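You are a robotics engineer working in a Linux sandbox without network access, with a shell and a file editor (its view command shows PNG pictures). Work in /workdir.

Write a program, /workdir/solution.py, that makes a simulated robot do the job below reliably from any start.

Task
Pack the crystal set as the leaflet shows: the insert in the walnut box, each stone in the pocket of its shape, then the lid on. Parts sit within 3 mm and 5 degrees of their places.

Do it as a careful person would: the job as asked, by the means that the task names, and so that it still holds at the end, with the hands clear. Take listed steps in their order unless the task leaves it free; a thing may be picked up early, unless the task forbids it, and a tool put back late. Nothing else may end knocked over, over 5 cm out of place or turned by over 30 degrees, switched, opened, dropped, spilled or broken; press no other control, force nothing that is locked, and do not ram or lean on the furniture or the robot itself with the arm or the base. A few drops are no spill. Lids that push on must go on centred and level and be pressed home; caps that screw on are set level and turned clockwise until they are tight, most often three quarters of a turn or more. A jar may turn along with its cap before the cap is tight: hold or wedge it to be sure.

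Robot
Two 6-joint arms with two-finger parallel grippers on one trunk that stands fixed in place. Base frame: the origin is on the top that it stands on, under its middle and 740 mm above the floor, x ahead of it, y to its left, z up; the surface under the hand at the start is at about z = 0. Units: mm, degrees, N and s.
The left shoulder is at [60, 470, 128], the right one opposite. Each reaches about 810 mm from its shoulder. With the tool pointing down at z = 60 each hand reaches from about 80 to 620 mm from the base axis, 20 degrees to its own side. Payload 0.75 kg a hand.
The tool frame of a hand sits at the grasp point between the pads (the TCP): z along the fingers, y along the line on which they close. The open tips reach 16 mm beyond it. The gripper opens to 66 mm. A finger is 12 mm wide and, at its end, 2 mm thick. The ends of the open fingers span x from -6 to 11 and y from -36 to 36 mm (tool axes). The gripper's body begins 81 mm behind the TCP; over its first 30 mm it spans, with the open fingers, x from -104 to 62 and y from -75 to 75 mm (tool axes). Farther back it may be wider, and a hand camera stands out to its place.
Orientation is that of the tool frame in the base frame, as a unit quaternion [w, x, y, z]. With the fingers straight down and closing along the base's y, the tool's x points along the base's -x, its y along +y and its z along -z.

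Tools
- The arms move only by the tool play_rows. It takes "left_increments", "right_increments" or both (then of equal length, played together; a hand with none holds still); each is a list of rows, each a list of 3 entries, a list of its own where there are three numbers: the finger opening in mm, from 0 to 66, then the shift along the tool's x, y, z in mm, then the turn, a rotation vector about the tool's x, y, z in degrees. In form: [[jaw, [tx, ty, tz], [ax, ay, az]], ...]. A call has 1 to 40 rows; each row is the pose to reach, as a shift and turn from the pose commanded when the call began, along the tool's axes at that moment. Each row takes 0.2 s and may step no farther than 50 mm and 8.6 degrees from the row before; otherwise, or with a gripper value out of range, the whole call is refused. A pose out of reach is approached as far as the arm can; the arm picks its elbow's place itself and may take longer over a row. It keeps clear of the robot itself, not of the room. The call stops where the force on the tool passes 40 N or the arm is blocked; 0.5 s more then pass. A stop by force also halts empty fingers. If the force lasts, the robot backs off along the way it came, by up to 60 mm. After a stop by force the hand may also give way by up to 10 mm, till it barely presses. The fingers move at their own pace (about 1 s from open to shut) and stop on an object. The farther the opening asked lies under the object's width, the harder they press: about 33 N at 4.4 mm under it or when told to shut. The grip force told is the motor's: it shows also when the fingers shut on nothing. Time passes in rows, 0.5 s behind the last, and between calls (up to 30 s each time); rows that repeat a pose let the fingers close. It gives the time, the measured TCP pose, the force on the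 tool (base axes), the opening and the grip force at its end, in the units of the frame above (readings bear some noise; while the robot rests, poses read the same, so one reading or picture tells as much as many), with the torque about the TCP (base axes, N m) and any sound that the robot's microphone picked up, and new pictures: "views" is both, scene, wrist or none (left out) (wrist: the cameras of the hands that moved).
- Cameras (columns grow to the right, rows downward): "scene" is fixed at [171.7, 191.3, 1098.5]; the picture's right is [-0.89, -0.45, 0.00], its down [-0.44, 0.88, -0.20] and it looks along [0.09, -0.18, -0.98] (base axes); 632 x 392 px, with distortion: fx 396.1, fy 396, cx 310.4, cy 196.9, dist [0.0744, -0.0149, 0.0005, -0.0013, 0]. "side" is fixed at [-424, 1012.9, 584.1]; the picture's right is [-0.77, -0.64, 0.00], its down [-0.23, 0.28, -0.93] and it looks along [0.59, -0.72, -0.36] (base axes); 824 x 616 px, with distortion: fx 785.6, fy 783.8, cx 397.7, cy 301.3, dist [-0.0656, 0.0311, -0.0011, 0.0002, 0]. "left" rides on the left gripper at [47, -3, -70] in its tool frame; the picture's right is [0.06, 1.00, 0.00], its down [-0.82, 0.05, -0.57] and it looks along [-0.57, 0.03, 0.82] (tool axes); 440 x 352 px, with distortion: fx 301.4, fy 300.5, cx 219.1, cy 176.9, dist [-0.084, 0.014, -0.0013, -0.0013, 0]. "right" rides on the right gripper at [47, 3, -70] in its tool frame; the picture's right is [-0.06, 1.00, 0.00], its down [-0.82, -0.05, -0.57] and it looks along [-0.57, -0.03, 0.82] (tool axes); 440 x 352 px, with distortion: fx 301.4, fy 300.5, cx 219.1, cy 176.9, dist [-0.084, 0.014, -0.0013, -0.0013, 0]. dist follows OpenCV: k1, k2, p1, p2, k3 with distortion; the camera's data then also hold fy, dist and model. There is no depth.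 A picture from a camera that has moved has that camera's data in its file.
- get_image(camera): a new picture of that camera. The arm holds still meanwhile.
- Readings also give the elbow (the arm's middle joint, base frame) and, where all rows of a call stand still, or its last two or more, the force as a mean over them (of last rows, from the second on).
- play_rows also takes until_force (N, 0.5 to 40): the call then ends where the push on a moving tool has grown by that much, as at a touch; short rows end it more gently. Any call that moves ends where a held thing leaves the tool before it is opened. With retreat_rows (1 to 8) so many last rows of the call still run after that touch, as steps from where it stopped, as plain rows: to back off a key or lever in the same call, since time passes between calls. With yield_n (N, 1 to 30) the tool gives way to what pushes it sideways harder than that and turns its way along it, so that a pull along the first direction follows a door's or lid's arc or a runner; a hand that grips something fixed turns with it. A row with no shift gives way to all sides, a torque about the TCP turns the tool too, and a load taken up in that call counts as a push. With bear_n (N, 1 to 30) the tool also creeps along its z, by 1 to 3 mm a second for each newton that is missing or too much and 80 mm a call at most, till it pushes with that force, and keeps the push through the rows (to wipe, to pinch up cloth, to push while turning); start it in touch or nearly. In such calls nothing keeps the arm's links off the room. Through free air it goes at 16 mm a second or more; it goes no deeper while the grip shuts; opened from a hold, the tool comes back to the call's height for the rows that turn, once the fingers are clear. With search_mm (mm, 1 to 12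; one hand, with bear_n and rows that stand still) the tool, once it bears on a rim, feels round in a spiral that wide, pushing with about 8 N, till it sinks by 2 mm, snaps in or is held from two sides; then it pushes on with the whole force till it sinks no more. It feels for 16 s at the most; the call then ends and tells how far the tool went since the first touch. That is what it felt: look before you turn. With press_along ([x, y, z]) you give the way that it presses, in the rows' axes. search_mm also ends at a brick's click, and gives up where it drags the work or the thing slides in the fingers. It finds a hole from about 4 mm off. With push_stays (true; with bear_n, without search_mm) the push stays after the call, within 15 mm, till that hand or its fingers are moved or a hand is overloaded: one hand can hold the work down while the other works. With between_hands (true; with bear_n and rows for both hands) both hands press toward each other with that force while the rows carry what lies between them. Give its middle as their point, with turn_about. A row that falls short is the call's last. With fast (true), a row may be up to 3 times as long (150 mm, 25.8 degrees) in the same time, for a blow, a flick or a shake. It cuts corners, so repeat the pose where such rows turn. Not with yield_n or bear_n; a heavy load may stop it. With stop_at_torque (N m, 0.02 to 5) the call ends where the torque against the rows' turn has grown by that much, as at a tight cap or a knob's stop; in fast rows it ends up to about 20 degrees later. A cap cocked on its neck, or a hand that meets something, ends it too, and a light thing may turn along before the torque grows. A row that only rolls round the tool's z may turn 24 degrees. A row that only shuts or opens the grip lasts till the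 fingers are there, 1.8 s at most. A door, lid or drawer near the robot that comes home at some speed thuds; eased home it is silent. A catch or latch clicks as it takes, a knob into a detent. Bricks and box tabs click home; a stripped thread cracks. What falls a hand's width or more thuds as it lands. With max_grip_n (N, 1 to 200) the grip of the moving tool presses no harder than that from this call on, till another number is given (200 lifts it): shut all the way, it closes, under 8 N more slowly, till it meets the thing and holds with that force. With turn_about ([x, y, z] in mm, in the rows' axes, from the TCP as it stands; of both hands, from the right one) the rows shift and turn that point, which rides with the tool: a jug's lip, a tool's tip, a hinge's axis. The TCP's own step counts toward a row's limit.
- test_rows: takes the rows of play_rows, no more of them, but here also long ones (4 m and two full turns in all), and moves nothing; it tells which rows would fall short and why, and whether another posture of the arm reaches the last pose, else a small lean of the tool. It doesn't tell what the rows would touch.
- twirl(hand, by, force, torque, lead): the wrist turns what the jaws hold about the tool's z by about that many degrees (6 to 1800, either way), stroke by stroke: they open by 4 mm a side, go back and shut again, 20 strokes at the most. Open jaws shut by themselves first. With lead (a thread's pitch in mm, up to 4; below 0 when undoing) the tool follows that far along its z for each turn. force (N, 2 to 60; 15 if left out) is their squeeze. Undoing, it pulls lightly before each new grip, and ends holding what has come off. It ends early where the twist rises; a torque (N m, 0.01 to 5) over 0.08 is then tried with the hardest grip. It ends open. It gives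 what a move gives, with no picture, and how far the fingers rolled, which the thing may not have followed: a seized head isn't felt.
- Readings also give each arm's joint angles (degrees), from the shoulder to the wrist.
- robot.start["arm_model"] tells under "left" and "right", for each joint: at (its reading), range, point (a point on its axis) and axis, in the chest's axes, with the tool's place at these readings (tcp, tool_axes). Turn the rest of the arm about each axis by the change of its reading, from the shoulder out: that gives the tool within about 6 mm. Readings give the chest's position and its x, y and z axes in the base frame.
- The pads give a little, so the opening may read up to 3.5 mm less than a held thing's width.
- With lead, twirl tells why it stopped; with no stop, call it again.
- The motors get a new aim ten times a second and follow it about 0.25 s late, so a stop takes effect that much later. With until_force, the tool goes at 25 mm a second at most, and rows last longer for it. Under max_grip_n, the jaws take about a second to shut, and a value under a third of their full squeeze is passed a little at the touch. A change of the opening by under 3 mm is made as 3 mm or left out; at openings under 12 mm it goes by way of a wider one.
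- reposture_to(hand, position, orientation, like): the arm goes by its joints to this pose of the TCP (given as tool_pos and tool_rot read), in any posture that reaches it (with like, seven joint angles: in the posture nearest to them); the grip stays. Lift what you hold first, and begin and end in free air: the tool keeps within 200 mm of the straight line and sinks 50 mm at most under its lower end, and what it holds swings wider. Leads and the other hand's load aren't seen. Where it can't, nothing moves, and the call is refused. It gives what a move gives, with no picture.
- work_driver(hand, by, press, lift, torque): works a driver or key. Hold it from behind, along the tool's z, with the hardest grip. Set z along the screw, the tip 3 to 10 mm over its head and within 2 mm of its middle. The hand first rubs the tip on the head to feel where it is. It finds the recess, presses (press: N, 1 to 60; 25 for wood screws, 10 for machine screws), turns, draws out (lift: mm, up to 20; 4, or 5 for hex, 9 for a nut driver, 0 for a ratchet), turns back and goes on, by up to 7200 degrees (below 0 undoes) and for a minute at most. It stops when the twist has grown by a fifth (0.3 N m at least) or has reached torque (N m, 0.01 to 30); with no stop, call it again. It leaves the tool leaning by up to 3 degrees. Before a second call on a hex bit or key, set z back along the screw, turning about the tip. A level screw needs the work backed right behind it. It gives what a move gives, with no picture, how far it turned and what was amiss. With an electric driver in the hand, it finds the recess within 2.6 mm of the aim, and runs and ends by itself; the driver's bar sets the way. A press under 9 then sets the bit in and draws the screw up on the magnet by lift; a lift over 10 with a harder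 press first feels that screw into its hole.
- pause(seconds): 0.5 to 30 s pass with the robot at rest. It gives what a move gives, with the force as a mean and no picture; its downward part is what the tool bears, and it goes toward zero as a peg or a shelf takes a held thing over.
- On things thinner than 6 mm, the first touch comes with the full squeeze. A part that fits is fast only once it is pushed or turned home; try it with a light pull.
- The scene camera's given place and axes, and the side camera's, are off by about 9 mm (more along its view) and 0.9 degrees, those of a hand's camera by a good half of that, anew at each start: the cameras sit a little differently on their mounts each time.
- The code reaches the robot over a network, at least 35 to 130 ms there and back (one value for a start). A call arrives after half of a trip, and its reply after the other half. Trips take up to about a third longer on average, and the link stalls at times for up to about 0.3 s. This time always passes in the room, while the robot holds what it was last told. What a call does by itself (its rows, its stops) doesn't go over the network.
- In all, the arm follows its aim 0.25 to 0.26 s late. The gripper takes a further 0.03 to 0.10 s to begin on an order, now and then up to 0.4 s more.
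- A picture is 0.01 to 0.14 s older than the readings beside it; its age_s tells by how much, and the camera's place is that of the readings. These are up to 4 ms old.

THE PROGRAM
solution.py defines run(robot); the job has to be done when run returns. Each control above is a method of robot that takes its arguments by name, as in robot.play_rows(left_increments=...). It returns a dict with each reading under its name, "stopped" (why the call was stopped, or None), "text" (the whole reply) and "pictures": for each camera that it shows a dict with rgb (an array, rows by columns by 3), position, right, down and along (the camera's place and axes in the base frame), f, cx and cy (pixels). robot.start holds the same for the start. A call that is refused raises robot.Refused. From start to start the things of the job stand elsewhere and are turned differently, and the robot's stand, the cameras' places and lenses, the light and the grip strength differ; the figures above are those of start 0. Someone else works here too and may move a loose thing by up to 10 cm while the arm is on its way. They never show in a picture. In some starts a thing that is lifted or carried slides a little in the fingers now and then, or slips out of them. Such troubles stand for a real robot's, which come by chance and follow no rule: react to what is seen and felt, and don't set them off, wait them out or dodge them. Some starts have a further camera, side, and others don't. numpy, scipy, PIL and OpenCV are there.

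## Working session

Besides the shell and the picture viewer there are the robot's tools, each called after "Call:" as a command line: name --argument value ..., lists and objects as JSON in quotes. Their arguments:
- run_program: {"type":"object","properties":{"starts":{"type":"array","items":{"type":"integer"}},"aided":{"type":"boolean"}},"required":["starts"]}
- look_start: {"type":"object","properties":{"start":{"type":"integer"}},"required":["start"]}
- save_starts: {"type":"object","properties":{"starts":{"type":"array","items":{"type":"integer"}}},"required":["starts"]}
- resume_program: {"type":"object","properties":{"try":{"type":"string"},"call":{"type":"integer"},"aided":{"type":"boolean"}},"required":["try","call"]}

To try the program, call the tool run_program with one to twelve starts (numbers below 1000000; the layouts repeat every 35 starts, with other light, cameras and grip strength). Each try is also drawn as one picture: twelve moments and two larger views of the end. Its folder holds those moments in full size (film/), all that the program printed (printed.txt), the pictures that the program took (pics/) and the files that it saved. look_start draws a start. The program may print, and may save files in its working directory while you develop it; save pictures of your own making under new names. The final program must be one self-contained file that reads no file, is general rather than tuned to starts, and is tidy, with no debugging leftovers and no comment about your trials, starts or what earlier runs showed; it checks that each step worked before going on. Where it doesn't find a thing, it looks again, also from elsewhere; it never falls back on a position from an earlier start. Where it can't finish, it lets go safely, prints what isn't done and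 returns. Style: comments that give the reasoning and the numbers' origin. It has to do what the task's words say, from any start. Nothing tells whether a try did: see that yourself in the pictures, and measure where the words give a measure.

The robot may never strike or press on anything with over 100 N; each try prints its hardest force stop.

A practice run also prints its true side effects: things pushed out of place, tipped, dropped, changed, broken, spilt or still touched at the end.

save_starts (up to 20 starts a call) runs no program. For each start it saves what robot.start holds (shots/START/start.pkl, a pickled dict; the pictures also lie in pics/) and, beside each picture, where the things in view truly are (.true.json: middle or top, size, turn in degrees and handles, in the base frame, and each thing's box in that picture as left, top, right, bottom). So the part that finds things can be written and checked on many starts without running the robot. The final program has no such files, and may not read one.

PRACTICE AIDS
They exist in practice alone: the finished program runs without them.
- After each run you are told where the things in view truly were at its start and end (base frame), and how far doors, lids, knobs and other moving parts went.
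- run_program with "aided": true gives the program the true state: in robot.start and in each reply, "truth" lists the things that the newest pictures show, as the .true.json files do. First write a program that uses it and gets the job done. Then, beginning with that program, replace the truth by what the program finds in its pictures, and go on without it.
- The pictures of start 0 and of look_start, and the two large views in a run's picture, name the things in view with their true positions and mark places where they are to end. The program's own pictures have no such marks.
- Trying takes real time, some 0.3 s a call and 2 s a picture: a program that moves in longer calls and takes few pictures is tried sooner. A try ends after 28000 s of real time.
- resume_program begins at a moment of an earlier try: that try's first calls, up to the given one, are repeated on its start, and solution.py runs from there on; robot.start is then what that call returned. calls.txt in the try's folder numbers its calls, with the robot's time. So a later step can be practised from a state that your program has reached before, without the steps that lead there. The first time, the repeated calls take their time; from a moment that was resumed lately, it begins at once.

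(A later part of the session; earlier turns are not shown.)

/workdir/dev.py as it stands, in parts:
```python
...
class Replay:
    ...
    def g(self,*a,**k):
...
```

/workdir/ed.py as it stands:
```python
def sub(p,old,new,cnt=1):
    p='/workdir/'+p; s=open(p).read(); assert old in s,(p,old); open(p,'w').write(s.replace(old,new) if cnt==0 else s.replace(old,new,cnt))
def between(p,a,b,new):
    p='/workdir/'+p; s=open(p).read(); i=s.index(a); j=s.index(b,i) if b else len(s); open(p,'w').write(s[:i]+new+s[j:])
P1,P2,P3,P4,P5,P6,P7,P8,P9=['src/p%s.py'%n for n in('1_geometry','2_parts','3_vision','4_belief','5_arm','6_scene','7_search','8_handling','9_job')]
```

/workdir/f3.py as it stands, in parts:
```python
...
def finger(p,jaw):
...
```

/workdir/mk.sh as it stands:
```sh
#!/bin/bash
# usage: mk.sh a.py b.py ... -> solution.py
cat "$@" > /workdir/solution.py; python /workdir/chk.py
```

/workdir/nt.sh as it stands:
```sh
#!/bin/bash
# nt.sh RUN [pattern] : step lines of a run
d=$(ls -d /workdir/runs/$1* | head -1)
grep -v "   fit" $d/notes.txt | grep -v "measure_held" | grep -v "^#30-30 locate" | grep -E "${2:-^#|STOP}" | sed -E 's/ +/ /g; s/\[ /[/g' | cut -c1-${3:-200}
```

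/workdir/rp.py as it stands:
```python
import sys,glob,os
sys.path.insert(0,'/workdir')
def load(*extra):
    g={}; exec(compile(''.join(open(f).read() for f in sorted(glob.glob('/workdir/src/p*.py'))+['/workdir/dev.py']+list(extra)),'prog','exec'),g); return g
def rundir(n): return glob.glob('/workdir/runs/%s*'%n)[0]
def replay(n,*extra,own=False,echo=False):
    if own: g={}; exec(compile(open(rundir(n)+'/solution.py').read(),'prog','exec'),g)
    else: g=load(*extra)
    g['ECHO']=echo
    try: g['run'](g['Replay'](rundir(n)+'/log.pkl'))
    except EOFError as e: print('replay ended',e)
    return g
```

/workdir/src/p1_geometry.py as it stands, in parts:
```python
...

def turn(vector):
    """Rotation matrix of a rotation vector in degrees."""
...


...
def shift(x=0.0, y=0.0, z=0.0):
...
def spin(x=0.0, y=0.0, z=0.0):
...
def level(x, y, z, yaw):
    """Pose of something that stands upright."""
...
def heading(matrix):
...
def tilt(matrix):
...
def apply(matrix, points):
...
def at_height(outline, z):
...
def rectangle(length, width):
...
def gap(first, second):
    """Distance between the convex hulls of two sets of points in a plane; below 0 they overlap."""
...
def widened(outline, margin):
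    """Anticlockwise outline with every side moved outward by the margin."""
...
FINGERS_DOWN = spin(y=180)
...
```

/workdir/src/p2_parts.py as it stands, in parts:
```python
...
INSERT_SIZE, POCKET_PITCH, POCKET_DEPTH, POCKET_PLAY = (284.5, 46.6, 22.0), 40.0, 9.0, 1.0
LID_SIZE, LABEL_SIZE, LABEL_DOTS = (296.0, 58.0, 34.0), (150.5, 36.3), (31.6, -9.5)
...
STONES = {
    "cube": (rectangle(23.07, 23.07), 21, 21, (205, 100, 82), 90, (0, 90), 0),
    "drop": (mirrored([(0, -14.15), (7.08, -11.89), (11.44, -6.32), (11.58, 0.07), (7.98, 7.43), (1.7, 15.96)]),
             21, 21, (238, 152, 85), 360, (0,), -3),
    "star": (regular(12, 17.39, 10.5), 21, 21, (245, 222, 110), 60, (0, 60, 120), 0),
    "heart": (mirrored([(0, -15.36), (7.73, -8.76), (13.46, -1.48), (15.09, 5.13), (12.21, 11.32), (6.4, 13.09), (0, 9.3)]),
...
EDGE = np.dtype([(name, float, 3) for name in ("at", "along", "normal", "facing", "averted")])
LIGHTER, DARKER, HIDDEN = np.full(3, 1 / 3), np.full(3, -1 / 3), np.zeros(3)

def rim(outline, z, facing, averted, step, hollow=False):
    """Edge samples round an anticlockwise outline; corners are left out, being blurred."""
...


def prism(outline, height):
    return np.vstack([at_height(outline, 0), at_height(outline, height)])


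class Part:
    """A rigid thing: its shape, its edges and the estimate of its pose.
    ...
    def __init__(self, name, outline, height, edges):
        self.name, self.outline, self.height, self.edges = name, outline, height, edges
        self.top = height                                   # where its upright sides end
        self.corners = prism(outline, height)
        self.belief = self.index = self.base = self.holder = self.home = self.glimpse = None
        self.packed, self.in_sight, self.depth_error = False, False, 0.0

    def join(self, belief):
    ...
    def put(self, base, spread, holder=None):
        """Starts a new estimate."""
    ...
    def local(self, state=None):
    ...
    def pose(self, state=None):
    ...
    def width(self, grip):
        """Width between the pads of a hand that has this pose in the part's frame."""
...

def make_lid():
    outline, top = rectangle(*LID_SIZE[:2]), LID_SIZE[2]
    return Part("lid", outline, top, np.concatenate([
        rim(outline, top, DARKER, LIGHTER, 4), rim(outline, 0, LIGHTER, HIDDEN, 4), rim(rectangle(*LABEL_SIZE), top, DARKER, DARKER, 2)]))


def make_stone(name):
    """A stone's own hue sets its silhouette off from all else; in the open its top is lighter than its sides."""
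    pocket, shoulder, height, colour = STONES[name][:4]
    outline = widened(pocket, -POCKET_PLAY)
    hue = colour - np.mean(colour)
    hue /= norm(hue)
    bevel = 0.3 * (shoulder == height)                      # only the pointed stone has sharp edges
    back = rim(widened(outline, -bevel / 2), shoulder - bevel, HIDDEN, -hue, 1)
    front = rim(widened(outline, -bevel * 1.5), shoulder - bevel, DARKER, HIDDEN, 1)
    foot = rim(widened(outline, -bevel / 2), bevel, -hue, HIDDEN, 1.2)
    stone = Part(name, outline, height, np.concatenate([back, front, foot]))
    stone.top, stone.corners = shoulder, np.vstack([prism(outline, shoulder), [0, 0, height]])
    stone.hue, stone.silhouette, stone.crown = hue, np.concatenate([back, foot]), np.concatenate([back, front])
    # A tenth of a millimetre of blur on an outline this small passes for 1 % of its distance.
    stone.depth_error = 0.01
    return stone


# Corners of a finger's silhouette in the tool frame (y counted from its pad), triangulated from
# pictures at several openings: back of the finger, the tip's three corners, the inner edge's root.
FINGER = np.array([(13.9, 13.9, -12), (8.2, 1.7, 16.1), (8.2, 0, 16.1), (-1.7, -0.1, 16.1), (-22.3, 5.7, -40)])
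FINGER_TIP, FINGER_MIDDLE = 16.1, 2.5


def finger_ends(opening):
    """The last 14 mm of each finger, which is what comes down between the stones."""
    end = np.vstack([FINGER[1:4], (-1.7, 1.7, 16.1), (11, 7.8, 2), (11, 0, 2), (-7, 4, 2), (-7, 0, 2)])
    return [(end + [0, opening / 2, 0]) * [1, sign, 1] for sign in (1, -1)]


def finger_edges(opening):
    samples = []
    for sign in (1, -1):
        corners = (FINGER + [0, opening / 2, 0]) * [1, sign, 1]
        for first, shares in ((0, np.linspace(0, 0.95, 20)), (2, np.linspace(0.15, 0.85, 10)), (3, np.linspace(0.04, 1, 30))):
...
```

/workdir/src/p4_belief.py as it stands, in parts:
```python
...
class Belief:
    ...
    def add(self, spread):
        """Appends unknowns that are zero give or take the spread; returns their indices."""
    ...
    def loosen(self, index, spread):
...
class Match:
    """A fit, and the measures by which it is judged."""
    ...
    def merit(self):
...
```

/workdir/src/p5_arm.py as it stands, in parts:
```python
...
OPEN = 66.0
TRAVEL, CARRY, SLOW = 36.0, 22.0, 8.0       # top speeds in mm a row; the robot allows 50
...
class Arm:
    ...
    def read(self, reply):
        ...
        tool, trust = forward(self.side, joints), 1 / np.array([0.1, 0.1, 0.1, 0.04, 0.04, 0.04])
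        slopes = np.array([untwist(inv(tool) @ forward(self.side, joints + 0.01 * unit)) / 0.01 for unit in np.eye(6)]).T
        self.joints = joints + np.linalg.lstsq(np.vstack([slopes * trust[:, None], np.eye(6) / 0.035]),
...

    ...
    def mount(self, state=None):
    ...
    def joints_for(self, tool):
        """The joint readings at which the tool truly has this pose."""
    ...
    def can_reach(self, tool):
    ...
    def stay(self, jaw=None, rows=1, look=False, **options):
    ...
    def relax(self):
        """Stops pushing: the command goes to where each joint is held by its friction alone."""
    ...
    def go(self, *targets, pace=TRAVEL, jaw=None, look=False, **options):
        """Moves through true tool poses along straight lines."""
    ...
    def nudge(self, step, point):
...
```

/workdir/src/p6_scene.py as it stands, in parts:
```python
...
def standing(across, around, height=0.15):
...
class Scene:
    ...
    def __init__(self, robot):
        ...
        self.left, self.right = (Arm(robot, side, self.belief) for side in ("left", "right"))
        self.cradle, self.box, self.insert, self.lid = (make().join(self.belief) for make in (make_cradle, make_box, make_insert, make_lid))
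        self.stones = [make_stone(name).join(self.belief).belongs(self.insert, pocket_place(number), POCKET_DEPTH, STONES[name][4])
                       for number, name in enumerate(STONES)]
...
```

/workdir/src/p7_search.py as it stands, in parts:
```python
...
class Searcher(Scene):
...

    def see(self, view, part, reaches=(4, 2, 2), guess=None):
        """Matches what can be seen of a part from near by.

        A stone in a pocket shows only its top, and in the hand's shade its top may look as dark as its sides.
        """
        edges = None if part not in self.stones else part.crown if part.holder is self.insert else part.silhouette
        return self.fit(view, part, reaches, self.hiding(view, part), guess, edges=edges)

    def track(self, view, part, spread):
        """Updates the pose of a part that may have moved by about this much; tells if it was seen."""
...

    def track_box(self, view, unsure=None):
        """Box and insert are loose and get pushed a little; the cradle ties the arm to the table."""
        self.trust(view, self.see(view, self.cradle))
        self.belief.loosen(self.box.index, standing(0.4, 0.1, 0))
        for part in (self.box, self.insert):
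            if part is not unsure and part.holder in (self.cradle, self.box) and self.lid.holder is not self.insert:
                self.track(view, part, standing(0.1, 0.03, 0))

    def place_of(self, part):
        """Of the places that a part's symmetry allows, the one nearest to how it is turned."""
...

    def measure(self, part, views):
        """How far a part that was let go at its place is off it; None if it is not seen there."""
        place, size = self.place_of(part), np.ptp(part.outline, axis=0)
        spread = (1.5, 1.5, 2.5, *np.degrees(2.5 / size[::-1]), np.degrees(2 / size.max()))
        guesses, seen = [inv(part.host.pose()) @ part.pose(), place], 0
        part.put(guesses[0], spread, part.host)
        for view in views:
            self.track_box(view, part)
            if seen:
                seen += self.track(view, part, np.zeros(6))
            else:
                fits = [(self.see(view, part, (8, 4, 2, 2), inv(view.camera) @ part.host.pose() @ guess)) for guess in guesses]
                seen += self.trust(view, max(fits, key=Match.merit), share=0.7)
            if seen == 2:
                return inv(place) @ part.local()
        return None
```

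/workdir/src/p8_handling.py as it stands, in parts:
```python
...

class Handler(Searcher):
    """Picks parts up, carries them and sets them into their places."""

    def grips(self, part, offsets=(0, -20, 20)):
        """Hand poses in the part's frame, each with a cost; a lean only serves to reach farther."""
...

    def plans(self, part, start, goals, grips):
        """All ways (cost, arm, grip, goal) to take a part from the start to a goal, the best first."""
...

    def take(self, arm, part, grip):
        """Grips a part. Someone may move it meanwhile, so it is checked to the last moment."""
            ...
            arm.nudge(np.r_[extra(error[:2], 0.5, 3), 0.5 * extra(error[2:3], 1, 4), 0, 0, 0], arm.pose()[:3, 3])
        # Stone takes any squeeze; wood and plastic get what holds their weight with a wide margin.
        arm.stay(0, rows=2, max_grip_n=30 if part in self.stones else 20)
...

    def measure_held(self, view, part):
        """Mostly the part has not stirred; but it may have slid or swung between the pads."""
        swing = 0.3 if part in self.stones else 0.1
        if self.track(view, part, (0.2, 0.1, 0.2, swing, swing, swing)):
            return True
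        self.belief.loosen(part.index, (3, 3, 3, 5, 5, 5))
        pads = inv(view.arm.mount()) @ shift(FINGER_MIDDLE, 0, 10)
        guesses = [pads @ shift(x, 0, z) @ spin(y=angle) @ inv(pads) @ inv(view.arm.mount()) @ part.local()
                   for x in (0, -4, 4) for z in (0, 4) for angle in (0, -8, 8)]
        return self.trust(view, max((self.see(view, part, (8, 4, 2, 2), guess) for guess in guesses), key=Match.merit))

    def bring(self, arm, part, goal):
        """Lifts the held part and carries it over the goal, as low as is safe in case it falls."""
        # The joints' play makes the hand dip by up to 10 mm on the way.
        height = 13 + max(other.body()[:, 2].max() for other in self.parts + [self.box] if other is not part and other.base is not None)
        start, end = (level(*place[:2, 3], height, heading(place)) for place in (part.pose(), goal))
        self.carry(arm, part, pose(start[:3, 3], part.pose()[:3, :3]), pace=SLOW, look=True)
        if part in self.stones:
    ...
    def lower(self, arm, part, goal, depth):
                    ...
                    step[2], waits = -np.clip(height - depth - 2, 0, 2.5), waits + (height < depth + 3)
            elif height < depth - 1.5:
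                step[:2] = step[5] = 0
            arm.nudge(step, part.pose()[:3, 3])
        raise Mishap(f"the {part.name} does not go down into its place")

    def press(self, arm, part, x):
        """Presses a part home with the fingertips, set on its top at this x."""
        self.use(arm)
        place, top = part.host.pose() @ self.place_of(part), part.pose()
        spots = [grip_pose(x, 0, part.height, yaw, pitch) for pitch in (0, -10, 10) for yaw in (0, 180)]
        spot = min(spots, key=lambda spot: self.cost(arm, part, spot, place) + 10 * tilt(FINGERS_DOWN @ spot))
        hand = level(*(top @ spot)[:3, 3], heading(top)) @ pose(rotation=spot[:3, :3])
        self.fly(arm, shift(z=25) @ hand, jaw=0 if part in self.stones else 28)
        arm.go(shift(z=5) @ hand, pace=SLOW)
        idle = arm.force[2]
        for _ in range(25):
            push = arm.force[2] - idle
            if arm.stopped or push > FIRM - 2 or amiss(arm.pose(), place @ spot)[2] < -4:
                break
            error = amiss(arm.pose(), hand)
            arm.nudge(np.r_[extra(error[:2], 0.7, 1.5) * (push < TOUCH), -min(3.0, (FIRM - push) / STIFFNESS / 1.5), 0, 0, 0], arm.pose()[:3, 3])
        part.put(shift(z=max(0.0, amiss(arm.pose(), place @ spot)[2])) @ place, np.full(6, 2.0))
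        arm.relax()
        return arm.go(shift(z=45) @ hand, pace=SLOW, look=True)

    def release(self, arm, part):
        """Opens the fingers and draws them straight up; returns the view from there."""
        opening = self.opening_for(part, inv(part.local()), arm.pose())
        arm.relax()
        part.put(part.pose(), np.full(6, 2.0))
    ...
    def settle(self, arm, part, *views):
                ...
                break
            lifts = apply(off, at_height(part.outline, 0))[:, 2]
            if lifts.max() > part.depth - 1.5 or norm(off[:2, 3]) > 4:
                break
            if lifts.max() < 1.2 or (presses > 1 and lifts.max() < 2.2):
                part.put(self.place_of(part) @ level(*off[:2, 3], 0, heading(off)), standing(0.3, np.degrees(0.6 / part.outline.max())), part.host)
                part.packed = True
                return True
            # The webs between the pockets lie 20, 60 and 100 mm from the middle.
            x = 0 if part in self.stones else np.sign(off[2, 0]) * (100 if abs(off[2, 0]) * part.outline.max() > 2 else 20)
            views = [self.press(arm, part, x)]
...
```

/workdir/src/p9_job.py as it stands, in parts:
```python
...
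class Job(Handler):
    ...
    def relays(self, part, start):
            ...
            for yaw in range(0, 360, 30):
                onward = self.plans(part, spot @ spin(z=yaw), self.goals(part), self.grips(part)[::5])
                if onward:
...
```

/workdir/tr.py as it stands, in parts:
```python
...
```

```bash
cd /workdir && grep -E " c(359|36[0-5]) " runs/015_start1/notes.txt | cut -c1-100; python fp.py 015_start1 "lid:359,361,363,365,338,337" own small | tail -1; python tr.py 015_start1 3 lid | head -3 | cut -c1-170;  python tr.py 015_start4 1.5 lid | head -3| cut -c1-170; python - <<'E'
import pickle
for s,rng in ((1,range(336,339)),(4,range(295,299))):
    L=pickle.load(open('runs/015_start%d/log.pkl'%s,'rb'))
    for i in rng:
        n,k,r=L[i]; print(s,i,r['left_tool_pos'],r['left_force'],r['left_torque'],[(x['centre'],x['yaw']) for x in r.get('truth') or [] if 'lid' in x['name']])
E
```

```text
   fit608 c359 l cradle n=30 sh=0.81/0.80 su=0.7 [ 0.    0.35 -0.06  0.03 -0.01 -0.02]
   fit609 c359 l lid n=199 sh=0.90/0.20 su=0.8 [-0.04 -0.55 -0.01 -0.49  0.39 -0.04]
   fit610 c359 l lid n=199 sh=0.90/0.20 su=0.8 [-0.03 -0.55 -0.01 -0.5   0.39 -0.05]
   fit611 c361 l cradle n=42 sh=0.98/0.97 su=0.2 [-0.1   0.02 -0.03  0.    0.02  0.01]
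   fit612 c361 l lid n=204 sh=0.79/0.36 su=3.4 [-2.8  -3.37  3.94 -4.04  0.39  0.  ]
   fit613 c361 l lid n=204 sh=0.79/0.36 su=3.4 [-2.78 -3.39  3.97 -4.05  0.41  0.02]
   fit614 c362 l cradle n=74 sh=1.00/1.00 su=0.4 [ 0.17 -0.19 -0.02 -0.02 -0.03  0.01]
   fit615 c362 l lid n=239 sh=0.70/0.14 su=1.7 [-0.52 -0.38  0.19  0.11 -0.32 -0.09]
   fit616 c362 l lid n=241 sh=0.72/0.18 su=3.4 [ 2.26 -0.27  0.03  0.16 -0.3  -0.09]
   fit617 c364 l cradle n=38 sh=0.86/0.22 su=0.4 [ 0.07 -0.25  0.14 -0.03 -0.01 -0.  ]
   fit618 c364 l lid n=128 sh=0.42/0.14 su=2.6 [ 1.43  1.43 -1.12  0.34 -0.18 -0.02]
   fit619 c364 l lid n=205 sh=0.65/0.35 su=8.3 [ 3.17  1.34 -3.42  1.74 -0.51  0.1 ]
   fit620 c365 l cradle n=76 sh=0.99/0.80 su=0.4 [ 0.07 -0.06 -0.02  0.   -0.01 -0.05]
   fit621 c365 l lid n=229 sh=0.84/0.37 su=5.1 [ 1.52  1.5  -2.94  0.4  -0.11 -0.04]
none lid 363
346 568.7 walnut lid c 345 [354. 383.  17.] -> [354. 384.  75.] -23.0 0 L [356.6, 380.4, 88.9] R [240.2, -404.4, 220.4]
347 573.3 walnut lid c 346 [354. 384.  75.] -> [286. 250.  77.] -75.0 1 L [284.2, 241.6, 90.8] R [240.2, -404.4, 220.3]
348 577.9 walnut lid c 347 [286. 250.  77.] -> [275.  10.  72.] -90.0 1 L [271.1, 0.9, 85.1] R [240.2, -404.4, 220.3]
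306 500.1 walnut lid c 305 [437. 330.  17.] -> [438. 332.  75.] 167.0 1 L [439.8, 327.7, 88.9] R [247.5, -408.8, 225.1]
307 504.7 walnut lid c 306 [438. 332.  75.] -> [287. 250.  77.] -160.0 2 L [283.4, 243.8, 90.9] R [247.7, -408.7, 225.3]
308 509.4 walnut lid c 307 [287. 250.  77.] -> [287. 168.  76.] -90.0 1 L [280.8, 163.7, 89.8] R [247.7, -408.7, 225.4]
1 336 [352.8, 372.7, 78.0] [-3.3, 0.4, 0.2] [0.04, 0.09, 0.03] [([354.0, 382.0, 17.0], -23.0)]
1 337 [353.5, 374.6, 53.8] [0.8, -0.4, 1.5] [0.02, 0.08, 0.0] [([354.0, 382.0, 17.0], -23.0)]
1 338 [357.0, 374.9, 51.4] [-0.5, -0.8, 4.3] [0.19, -0.14, -0.04] [([354.0, 383.0, 18.0], -23.0)]
4 295 [231.8, 390.8, 221.2] [0.8, 0.8, 0.0] [0.04, 0.01, 0.03] [([437.0, 331.0, 17.0], 167.0)]
4 296 [437.5, 320.7, 79.4] [-3.9, 2.0, -0.4] [-0.01, -0.09, 0.01] [([437.0, 331.0, 17.0], 167.0)]
4 297 [437.7, 322.2, 52.8] [0.4, -0.6, 2.0] [0.01, 0.1, 0.01] [([437.0, 331.0, 17.0], 167.0)]
4 298 [440.3, 322.2, 52.0] [-1.0, 1.4, 0.2] [-0.02, -0.08, 0.0] [([438.0, 331.0, 17.0], 167.0)]
```

View /workdir/tmp/a.png

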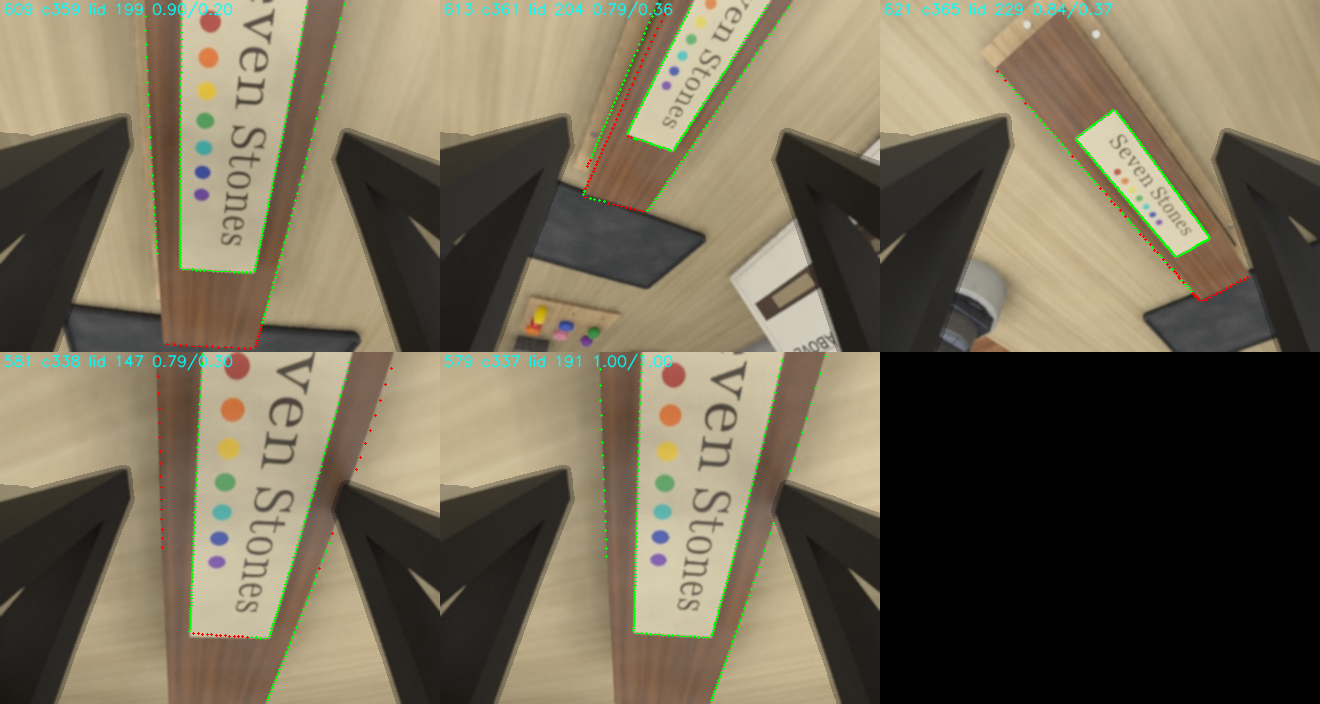

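```bash
cd /workdir && python fp.py 015_start4 "amethyst:270,272,284,285" own crop | tail -1; for s in 1 2 3 4 5 6; do grep measure_held runs/015_start$s/notes.txt | python -c "
import sys,re,numpy as np
for l in sys.stdin:
    v=np.array(re.search(r'\[(.*)\]',l).group(1).split(),float)
    if abs(v[:3]).max()>1.6 or abs(v[3:]).max()>4: print($s,l.split()[0],l.split()[2],v)" | awk '!s[$3]++'; done; for s in 1 2 3 4 5 6; do grep -E "^#.* lower" runs/015_start$s/notes.txt | sed -E 's/#([0-9]+)-([0-9]+) lower ([a-z]+).*/\1 \2 \3/' | awk '{printf "%s:%d ",$3,$2-$1}'; echo; done
```

```text
calls 328 pics 122 real 19 sim 539.9
1 #182-182 drop [-0.23 -0.25 -4.63 -0.41  0.91 -0.11]
1 #205-205 star [ 5.000e-02  5.000e-02 -7.800e-01  8.000e-02 -1.000e-02  1.422e+01]
1 #252-252 oval [-0.   -0.02 -0.2  -0.05 -0.05 -4.43]
3 #127-127 drop [ 0.24 -1.48 -4.32 -5.77 -0.9  -0.45]
4 #108-108 drop [-0.04 -1.31 -2.38 -3.61 -0.14  0.55]
4 #133-133 star [ 0.5  -0.28 -1.41  0.47 -0.05 -8.7 ]
5 #37-37 insert [-0.02  0.16 -4.56  0.23 -0.05  0.1 ]
5 #181-181 heart [-0.92  0.28 -0.38  0.33  0.26 -9.84]
insert:11 cube:6 drop:7 star:11 heart:7 oval:7 diamond:6 amethyst:6 lid:6 
insert:12 cube:7 drop:7 star:10 heart:19 oval:7 diamond:7 amethyst:6 lid:9 
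insert:11 cube:9 drop:8 star:11 heart:19 oval:8 diamond:7 amethyst:6 lid:7 
insert:13 cube:5 drop:8 star:6 heart:7 oval:7 diamond:7 amethyst:6 lid:9 
insert:15 cube:9 drop:10 star:11 heart:8 oval:9 diamond:7 amethyst:6 lid:8 
insert:16 cube:8 drop:7 star:9 heart:8 oval:14 diamond:7 amethyst:6 lid:7 
```

View /workdir/tmp/a.png

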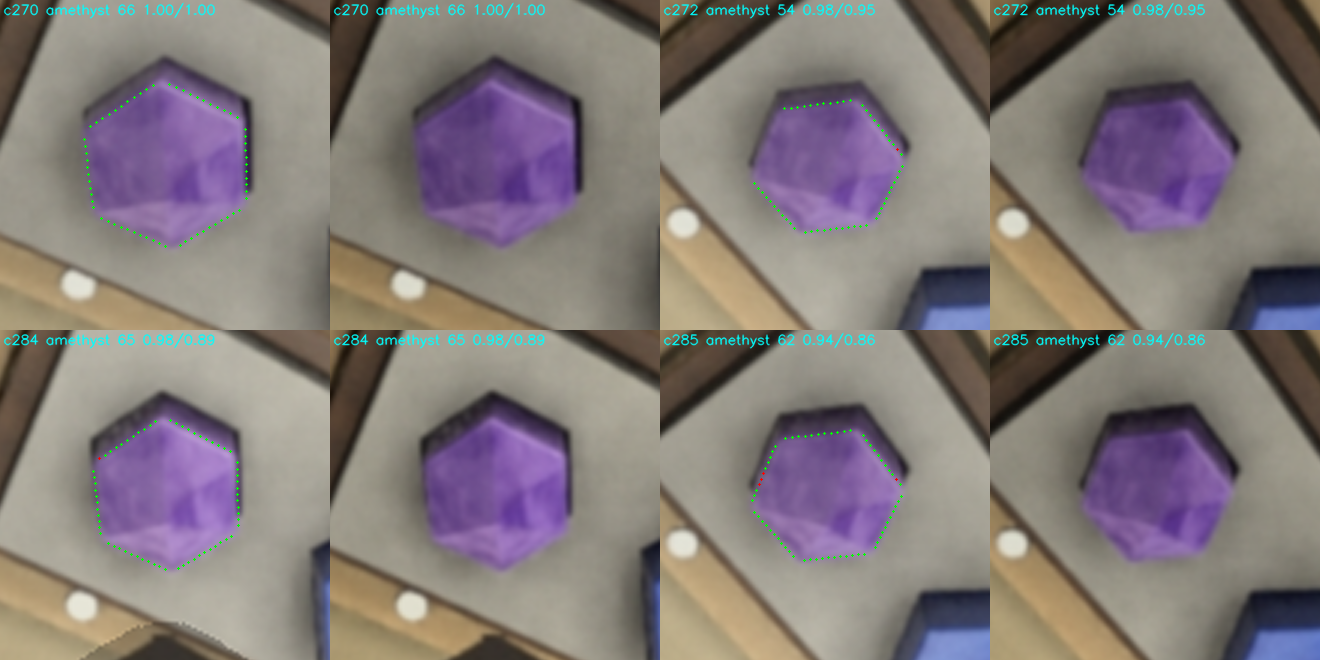

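```bash
cd /workdir && cat > sl.py <<'E'
"""sl.py RUN... : true slides in the fingers (change of the part's centre in the read tool frame while gripped) and drops"""
import sys,pickle,glob,numpy as np
from scipy.spatial.transform import Rotation as R
for d in sorted(sum([glob.glob('/workdir/runs/%s*'%a) for a in sys.argv[1:]],[])):
    L=pickle.load(open(d+'/log.pkl','rb')); last={}; out=[]
    for i,(n,k,r) in enumerate(L):
        if 'left the tool' in str(r.get('stopped')): out.append(f'c{i} DROP')
        for s in('left','right'):
            if s+'_grip_force' not in r: continue
            if r[s+'_grip_force']<8 or r[s+'_grip_width']<10: last.pop(s,None); continue
            p=np.array(r[s+'_tool_pos']); Q=R.from_quat(np.roll(r[s+'_tool_rot'],-1))
            T=[t for t in r.get('truth') or [] if np.linalg.norm(np.array(t['centre'])-p)<45 and 'box' not in t['name'] and 'tray' not in t['name']]
            if not T: continue
            t=min(T,key=lambda t:np.linalg.norm(np.array(t['centre'])-p)); v=Q.inv().apply(np.array(t['centre'])-p)
            if s in last and last[s][0]==t['name'] and abs(v-last[s][1]).max()>2.6: out.append(f"c{i} {t['name'].split()[-1]} {np.round(v-last[s][1]).astype(int)} z{t['centre'][2]:.0f}")
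            last[s]=(t['name'],v)
    print(d.split('/')[-1],'; '.join(out))
E
python sl.py 010 013 015; ./nt.sh 015_start1 "take.*(drop|star)|lower drop" | cut -c1-150; grep -E " c18[12] .* drop" runs/015_start1/notes.txt | cut -c1-100 | head -4;  python fp.py 015_start1 "drop:180,181,182,184;star:203,205" own crop | tail -3
```

```text
010_start17 c39 DROP; c54 insert [-1  0  6] z51; c55 insert [-4  3  0] z57; c158 insert [ 4 -3  0] z55
013_start0 c37 insert [-6  1 -1] z57; c137 cube [0 4 0] z57; c160 drop [ 0 -7  0] z63; c161 drop [ 7 -1  1] z61; c171 drop [12 -5  0] z61; c245 oval [-8  2  1] z62; c344 lid [-6  1  0] z78; c345 lid [ 0 -7 -1] z80
015_start1 c37 insert [5 0 0] z58; c103 cube [-1  0 -3] z57; c182 drop [ -2 -10   6] z57; c253 oval [ 0 -3 -1] z61; c347 lid [4 1 0] z77
015_start2 c42 insert [3 1 0] z57; c43 insert [-4 -4 -1] z56; c124 cube [-2 -3  0] z59; c164 drop [ -7 -13   1] z62; c186 star [1 4 2] z61; c249 oval [2 5 1] z64; c291 point [-1  3  1] z66; c312 lid [ 4 -2  0] z79; c313 lid [ 4  1 -1] z80
015_start3 c127 drop [3 0 3] z55; c145 drop [ 3  5 -1] z63; c169 star [ 5 -5 -1] z58; c195 heart [ 0  3 -1] z60; c234 oval [-3 -8 -1] z60; c256 diamond [ 2 -3 -1] z61; c352 lid [-3 -1  1] z79
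015_start4 c37 insert [12 -3  0] z58; c86 cube [ 6 -1 -1] z56; c107 drop [  0 -14   4] z56; c132 star [ 5 -7  0] z60; c192 heart [0 4 0] z63; c215 oval [  1 -14   0] z61; c236 diamond [ 4 -6 -1] z63; c307 lid [-9  0  0] z77; c308 lid [  1 -11   0] z76
015_start5 c36 insert [ 3 -4  5] z52; c37 insert [3 0 1] z49; c87 cube [-3 -2 -2] z58; c126 drop [-11  -9  -1] z64; c180 heart [-1  5  1] z64; c197 heart [-9 -9 -1] z60; c221 oval [ 3 -4  0] z62; c290 lid [4 2 0] z78; c291 lid [ 3 -3  1] z76
015_start6 c88 cube [ 4 -1  1] z55; c105 cube [ 2  3 -1] z59; c147 drop [ 5 12  0] z63; c186 star [ 3 -1  0] z62; c225 heart [4 0 1] z62; c241 heart [ 4 13 -1] z64; c265 oval [-3  1  1] z60; c314 point [3 0 1] z65; c364 lid [-3 -2  0] z76
#147-150 take !! Mishap('the drop is not where it was')
#152-162 take right drop w 20.0 grip [0.] off [0.36 0.08 -1.17 0.17 -0.38 0.37] at [304.57 -298.25 4.4 ]
#172-180 take left drop w 20.0 grip [0.] off [-0.55 -0.04 -1.9 -0.07 -0.48 0.12] at [180.11 0.09 0.04]
#184-191 lower drop [0.83 0.08 0.37 -0.17 -0.12 -0.24] [-2. 1. 7.6] ('true', [277.0, 88.0, 30.0], -90.0, 1, [19.0, 40.0])
#196-202 take right star w 29.6 grip [0.] off [-1.26 -0.07 -0.5 -0.14 0.04 0.07] at [174.12 -296.95 4.06]
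   fit344 c181 l drop n=36 sh=0.88/0.66 su=0.3 [ 0.12  0.05 -0.06 -0.11 -0.21 -0.61]
   fit345 c182 l drop n=12 sh=0.29/0.03 su=3.2 [-0.5   0.49  0.54  0.15 -0.02  0.18]
   fit346 c182 l drop n=19 sh=0.46/0.16 su=7.0 [ 0.17 -0.39 -2.5  -0.89 -0.33 -0.28]
   fit347 c182 l drop n=41 sh=1.00/1.00 su=1.5 [-0.47 -0.36 -4.02 -2.65  1.39 -0.14]
Stopped: the lid is nowhere to be seen. Not packed: lid.
calls 552 pics 243 real 117 sim 1175.2
none drop 180
```

```bash
cd /workdir
python - <<'E'
from ed import *
between(P2,"def make_lid():","# Corners of a finger's",'''def make_lid():
    """Walnut is redder than table, cradle and tray; set on the box, the lid shows no lower edge."""
    outline, top, paler = rectangle(*LID_SIZE[:2]), LID_SIZE[2], (-0.6, 0.6, 0.6)
    crown = np.concatenate([rim(outline, top, DARKER, paler, 4), rim(rectangle(*LABEL_SIZE), top, DARKER, DARKER, 2)])
    lid = Part("lid", outline, top, np.concatenate([crown, rim(outline, 0, paler, HIDDEN, 4)]))
    lid.crown = crown
    return lid


class Stone(Part):
    """A stone's own hue sets it off from all else; in the open its top is lighter than its sides."""

    def __init__(self, name):
        pocket, shoulder, height, colour, _, self.grip_lines, self.grip_y = STONES[name]
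        outline, hue = widened(pocket, -POCKET_PLAY), colour - np.mean(colour)
        self.hue, self.pointed = hue / norm(hue), height > shoulder
        bevel = 0.0 if self.pointed else 0.3
        inset = widened(outline, -bevel / 2)
        crown = np.concatenate([rim(inset, shoulder - bevel, HIDDEN, -self.hue, 1),
                                rim(widened(inset, -bevel), shoulder - bevel, DARKER, HIDDEN, 1)])
        super().__init__(name, outline, height, np.concatenate([crown, rim(inset, bevel, -self.hue, HIDDEN, 1.2)]))
        self.crown, self.top, self.corners = crown, shoulder, np.vstack([prism(outline, shoulder), [0, 0, height]])
        # A tenth of a millimetre of blur on an outline this small passes for 1 % of its distance.
        self.depth_error = 0.01

        low, high, apex = at_height(inset, bevel), at_height(inset, shoulder - bevel), np.array([0, 0, height - bevel])
        along = np.roll(low, -1, 0) - low
        sides, roofs = unit(np.cross(along, (0, 0, 1))), unit(np.cross(along, apex - high))
        creases = []                                        # each with its ends and the normals of its two faces
        for i in range(len(low)):
            creases += [(low[i], low[i] + along[i], (0, 0, -1), sides[i]), (high[i], high[i] + along[i], sides[i], roofs[i])]
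            if np.cross(along[i - 1], along[i])[2] > 0:
                creases += [(low[i], high[i], sides[i - 1], sides[i]), (high[i], apex, roofs[i - 1], roofs[i])]
        samples = [((point, unit(end - start), unit(first + second), -self.hue, -self.hue), (first, second))
                   for start, end, first, second in creases for point in spaced(start, end, 1.2)]
        self.creases, self.faces = np.array([sample for sample, _ in samples], EDGE), np.array([faces for _, faces in samples])

    def silhouette(self, eye):
        """The edges between a face that an eye in the stone's frame sees and one that it does not."""
        return self.creases[(np.einsum("nfi,ni->nf", self.faces, eye - self.creases["at"]) > 0).sum(1) == 1]


''')
between(P2,"def rim(outline","def prism(",'''def spaced(start, end, step):
    """Points along an edge; its corners are left out, being blurred."""
    length = norm(end - start)
    count = max(1, round((length - 1.4) / step))
    return start + np.outer(0.7 + (np.arange(count) + 0.5) * (length - 1.4) / count, unit(end - start))


def rim(outline, z, facing, averted, step, hollow=False):
    """Edge samples round an anticlockwise outline."""
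    corners, samples = at_height(outline, z), []
    for start, end in zip(corners, np.roll(corners, -1, 0)):
        along = unit(end - start)
        normal = np.cross(along, (0, 0, -1 if hollow else 1))
        samples += [(point, along, normal, facing, averted) for point in spaced(start, end, step)]
    return np.array(samples, EDGE)


''')
sub(P2,'''        self.top = height                                   # where its upright sides end
''','''        self.top = height                                   # where its upright sides end
        self.crown = edges                                  # the edges that show when it is packed
''')
sub(P1,'''def turn(vector):''','''def unit(vectors):
    return vectors / norm(vectors, axis=-1, keepdims=True)


def turn(vector):''')
sub(P5,"0.01 * unit)) / 0.01 for unit in np.eye(6)]","0.01 * one)) / 0.01 for one in np.eye(6)]")
sub(P6,"make_stone(name)","Stone(name)")
between(P7,"    def see(self, view","    def track(self",'''    def see(self, view, part, reaches=(4, 2, 2), guess=None):
        """Matches what can be seen of a part; in the hand's shade a stone shows only its silhouette."""
        edges = part.crown if part.holder is part.host else part.edges
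        if part in self.stones and part.holder is not part.host:
            edges = part.silhouette(inv(inv(view.camera) @ part.pose() if guess is None else guess)[:3, 3])
        return self.fit(view, part, reaches, self.hiding(view, part), guess, edges=edges)

''')
sub(P7,"self.trust(view, self.see(view, self.cradle))","self.trust(view, self.see(view, self.cradle))")
sub(P2,"self.holder = self.home = self.glimpse = None","self.holder = self.home = self.glimpse = None\n        self.host = self                                    # where it belongs, if anywhere")
between(P7,"    def track_box(self","    def place_of",'''    def track_box(self, view, unsure=None):
        """The box is loose and gets pushed about; its cradle ties the arm to the table."""
        self.trust(view, self.see(view, self.cradle))
        uppermost = next(part for part in (self.lid, self.insert, self.box) if part is self.box or part.holder is part.host)
        if uppermost is not unsure:
            self.belief.loosen(self.box.index, standing(0.3, 0.1, 0))
            self.track(view, uppermost, np.zeros(6))

''')
between(P7,"    def measure(self",None,'''    def measure(self, part, views):
        """How far a part that was let go at its place is off it; None if it is not seen there twice."""
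        place, size = self.place_of(part), np.ptp(part.outline, axis=0)
        spread = (2, 2, 2.5, *np.minimum(np.degrees(2.5 / size[::-1]), 3), np.degrees(2 / size.max()))
        guesses, seen = [inv(part.host.pose()) @ part.pose(), place], 0
        part.put(guesses[0], spread, part.host)
        if part in self.stones:
            self.belief.loosen(self.box.index, standing(1.2, 0.3, 0))       # it has 1.8 mm of play
        for view in views:
            self.track_box(view, part)
            if seen:
                seen += self.track(view, part, np.zeros(6))
            else:
                fits = [self.see(view, part, (8, 4, 2, 2), inv(view.camera) @ part.host.pose() @ guess) for guess in guesses]
                seen += self.trust(view, max(fits, key=Match.merit), share=0.7)
            if seen == 2:
                return inv(place) @ part.local()
        return None
''')

# ---- handling
between(P8,"    def grips(self","    def plans(self",'''    def grips(self, part):
        """Hand poses in the part's frame, each with a cost; a lean only serves to reach farther.

        The tips sit high enough for the part to enter its place by 5 mm or more, and low
        enough to keep their hold if it slides by 6 mm.
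        """
        if part in self.stones:
            spots = [(0, part.grip_y, z - part.pointed, line + 90, cost) for line in part.grip_lines for z, cost in ((8.5, 0), (12, 3))]
        else:
            spots = [(x, 0, 10 if part is self.insert else 15, 0, abs(x) / 2) for x in (0, -20, 20)]
        return [(cost + abs(pitch), grip_pose(x, y, z, yaw + flip, pitch))
                for x, y, z, yaw, cost in spots for flip in (0, 180) for pitch in (0, -10, 10, -20, 20)]

    def room(self, part, place, grip, opening):
        """Gap between the fingers and whatever else is in their way, leaving out what the part is set in."""
        fingers, gaps = [apply(place @ grip, finger) for finger in finger_ends(opening)], [20.0]
        for other in self.parts + [self.box, self.cradle]:
            if other is not part and other.base is not None:
                body = other.body()
                if other in self.stones or gap(apply(place, part.corners), body) > -3:
                    gaps += [gap(finger, body) for finger in fingers if body[:, 2].max() > finger[:, 2].min() - 1.5]
        return min(gaps)

    def opening_for(self, part, place, grip):
        """As wide as the neighbours allow, so that the fingers pass the part without brushing it."""
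        openings = [min(part.width(grip) + margin, OPEN) for margin in (20, 15, 11, 8, 6)]
        return next((opening for opening in openings if self.room(part, place, grip, opening) > 2), openings[-1])

    def cost(self, arm, part, grip, place):
        """How awkward it is to hold a part at a place; infinite if the arm cannot do it."""
        hand = place @ grip
        if not (arm.can_reach(hand) and arm.can_reach(shift(z=50) @ hand)):
            return np.inf
        crowding = max(0.0, 2 - self.room(part, place, grip, min(part.width(grip) + 11, OPEN)))
        return 4 * crowding + abs(arm.joints_for(hand)[5]) / 30

''')
between(P8,"    def take(self","        # Stone takes any squeeze",'''    def sink(self, arm, hand):
        """Centres the hand over a pose and lets it down in steps too short to push hard on anything."""
        for count in range(16):
            error = amiss(arm.pose(), hand)
            if arm.stopped or arm.force[2] > 1.5 * PUSH or (error[2] < 1.8 and (norm(error[:2]) < 1.2 or count > 11)):
                break
            down = np.clip(error[2] - 1, 0, 6) * (norm(error[:2]) < 1.6 or count > 4)
            arm.nudge(np.r_[extra(error[:2], 0.5, 3), -down, 0, 0, 0], arm.pose()[:3, 3])
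        return amiss(arm.pose(), hand)[2]

    def take(self, arm, part, grip):
        """Grips a part. Someone may move it meanwhile, so it is checked to the last moment."""
        def check(view):
            if not self.track(view, part, standing(0.5, 0.5, 0.1)):
                raise Mishap(f"the {part.name} is not where it was")
            return self.level_pose(part) @ grip

        self.use(arm)
        opening = self.opening_for(part, self.level_pose(part), grip)
        clear = shift(z=part.top - apply(grip, (FINGER_MIDDLE, 0, FINGER_TIP))[2] + 9)
        hand = check(self.fly(arm, shift(z=28) @ clear @ self.level_pose(part) @ grip, jaw=opening, look=True))
        hand = check(arm.go(clear @ hand, pace=SLOW, look=True))
        if self.sink(arm, hand) > 5:
            raise Mishap(f"the hand does not get down to the {part.name}")
        arm.relax()
        self.sink(arm, check(arm.stay(look=True)))
''')
between(P8,"    def measure_held(self","    def bring(self",'''    def measure_held(self, view, part):
        """Mostly the part has not stirred; but it may have slid, swung or turned between the pads."""
        swing = 0.3 if part in self.stones else 0.1
        self.belief.loosen(part.index, (0.2, 0.1, 0.2, swing, swing, swing))
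        match = self.see(view, part)
        if match.share < 0.85 or match.support < 0.6 or match.surprise > 5:
            self.belief.loosen(part.index, (3, 3, 3, 5, 5, 8))
            pads = shift(FINGER_MIDDLE, 0, 10)
            moves = [shift(x, 0, z) @ spin(y=angle) for x in (0, -4, 4) for z in (0, 4, 8) for angle in (0, -8, 8)]
            moves += [shift(z=z) @ spin(z=angle) for z in (0, 4) for angle in (-12, 12) if part in self.stones]
            guesses = [inv(view.arm.mount()) @ pads @ move @ inv(pads) @ part.local() for move in moves]
            moved = max((self.see(view, part, (8, 4, 2, 2), guess) for guess in guesses), key=Match.merit)
            if moved.merit() > 1.15 * match.merit() or match.surprise > 5:
                match = moved
        return self.trust(view, match)

''')
sub(P8,'''            elif height < depth - 1.5:
                step[:2] = step[5] = 0
''','''            elif height < depth - 1.5:
                step[:2], step[5] = giving_way(arm), 0
''')
sub(P8,'''class Handler(Searcher):''','''def giving_way(arm):
    """A sideways step that eases the drag which a push sets up, as the arm's joints yield unequally."""
    return -extra(0.2 * arm.force[:2], 0.5, 1.5)


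class Handler(Searcher):''')
between(P8,"    def press(self","    def release(self",'''    def press(self, arm, part, x):
        """Presses a part home with the fingertips, set on its top at this x."""
        self.use(arm)
        place, top = part.host.pose() @ self.place_of(part), part.pose()
        # On the pointed stone the tips come to rest on the facets, a third of the way down.
        spots = [grip_pose(x, 0, (2 * part.height + part.top) / 3, yaw, pitch) for pitch in (0, -10, 10, -20, 20) for yaw in (0, 180)]
        spot = min(spots, key=lambda spot: self.cost(arm, part, spot, place) + 10 * tilt(FINGERS_DOWN @ spot))
        hand = level(*(top @ spot)[:3, 3], heading(top)) @ pose(rotation=spot[:3, :3])
        self.fly(arm, shift(z=28) @ hand, jaw=8 if part in self.stones else 28)
        arm.go(shift(z=8) @ hand, pace=SLOW)
        self.sink(arm, shift(z=2) @ hand)
        firm = FIRM / 2 if part in self.stones else FIRM
        for _ in range(20):
            push = arm.force[2]
            if arm.stopped or push > firm - 2 or amiss(arm.pose(), place @ spot)[2] < -4:
                break
            sideways = giving_way(arm) if push > PUSH else extra(amiss(arm.pose(), hand)[:2], 0.7, 1.5)
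            arm.nudge(np.r_[sideways, -min(4.0, (firm + 1 - push) / STIFFNESS / 1.3), 0, 0, 0], arm.pose()[:3, 3])
        off = amiss(arm.pose(), place @ spot)
        part.put(shift(*amiss(arm.pose(), hand)[:2], max(0.0, off[2])) @ level(*top[:2, 3], place[2, 3], heading(top)), np.full(6, 2.0))
        arm.relax()
        return arm.go(shift(z=45) @ hand, pace=SLOW, look=True)

''')
sub(P8,"opening = self.opening_for(part, inv(part.local()), arm.pose())","opening = self.opening_for(part, part.pose(), inv(part.local()))")
between(P8,"            lifts = apply(off","            # The webs between",'''            lifts = apply(off, at_height(part.outline, 0))[:, 2]
            if lifts.max() > part.depth - 1.5 or norm(off[:2, 3]) > 6:
                break
            # Stones drop in by themselves; insert and lid are tight, and are pressed at least once.
            limit = 2.5 if part in self.stones or presses > 2 else 1.4 if presses else -np.inf
            if lifts.max() < limit:
                part.packed = True
                return True
''')
sub(P8,"x = 0 if part in self.stones else np.sign(off[2, 0]) * (100 if abs(off[2, 0]) * part.outline.max() > 2 else 20)",
 "x = 0 if part in self.stones else np.sign(off[2, 0]) * (100 if abs(off[2, 0]) * part.outline.max() > 3 - presses else 20)")
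sub(P9,"self.grips(part)[::5]","self.grips(part)[::5]")
E
./mk.sh src/p*.py dev.py
cat > tmp/lid2.py <<'E'
import sys; sys.path.insert(0,'/workdir')
from rp import *
import io,contextlib,numpy as np
new=load(); lid=new['make_lid']()
for run in ('015_start1','015_start2','015_start4'):
    with contextlib.redirect_stdout(io.StringIO()): g=replay(run,own=True)
    best={}
    for m in g['FITS']:
        if m.name=='lid' and m.share>.6 and (m.call not in best or m.merit()>best[m.call].merit()): best[m.call]=m
    out=[]
    for c,m in list(best.items())[:22]:
        r=[]
        for E in (lid.edges,lid.crown):
            B=new['Belief'](); idx=B.add(np.array([2,2,2,2,1,1.]))
            q=new['_match'](B,m.view,m.view.rgb,m.free,E,lambda s:m.placed@new['twist'](s[idx]),idx,(6,4,2,2)); r.append('%d/%d'%(q.share*100,q.support*100))
        out.append('c%d %d/%d>%s,%s'%(c,m.share*100,m.support*100,*r))
    print(run,' '.join(out))
E
python tmp/lid2.py
```

```text
check ok 1605 lines
015_start1 c30 100/99>100/99,100/99 c336 100/99>100/99,100/99 c337 100/99>100/99,100/99 c338 79/29>100/99,100/99 c340 100/99>100/99,100/99 c341 100/99>100/99,100/99 c342 100/99>100/99,100/99 c343 97/76>100/99,100/99 c346 95/48>95/47,95/47 c348 85/56>83/38,83/38 c349 86/58>84/37,84/37 c350 89/59>87/40,87/40 c359 90/19>97/79,97/79 c361 79/35>79/34,78/34 c362 71/17>81/11,98/92 c364 65/34>78/35,91/58 c365 84/36>87/28,87/28 c383 88/7>98/90,98/90 c384 80/36>80/34,78/30 c385 70/17>83/11,97/88 c387 64/34>75/22,86/34 c388 77/33>95/61,95/61
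015_start2 c32 99/99>99/98,99/98 c306 100/99>100/99,100/99 c307 100/99>100/99,100/99 c308 98/92>97/58,97/58 c311 96/53>96/52,96/52 c314 83/57>85/40,85/40 c315 86/59>85/39,85/39 c316 86/60>87/39,87/39 c328 92/23>94/38,94/38 c330 100/99>100/99,100/99 c331 79/19>79/11,98/92 c333 80/36>79/13,91/38 c349 92/16>95/66,95/66 c350 100/99>100/99,100/99 c351 76/12>77/4,96/82 c353 80/31>93/61,92/32 c368 92/16>93/19,93/19 c369 97/80>97/80,97/80 c370 79/17>78/10,98/91 c372 77/30>92/46,83/31
015_start4 c30 94/89>94/83,92/80 c296 100/99>100/99,100/99 c297 100/99>100/99,100/99 c298 100/99>100/99,100/99 c300 100/99>100/99,100/99 c301 100/99>100/99,100/99 c302 100/99>100/99,100/99 c303 100/99>100/99,100/99 c306 100/99>100/99,100/99 c309 100/99>100/99,100/99 c310 100/100>100/99,100/99 c311 100/100>100/99,100/99 c323 100/99>100/99,100/99 c326 69/36>82/44,80/38
```

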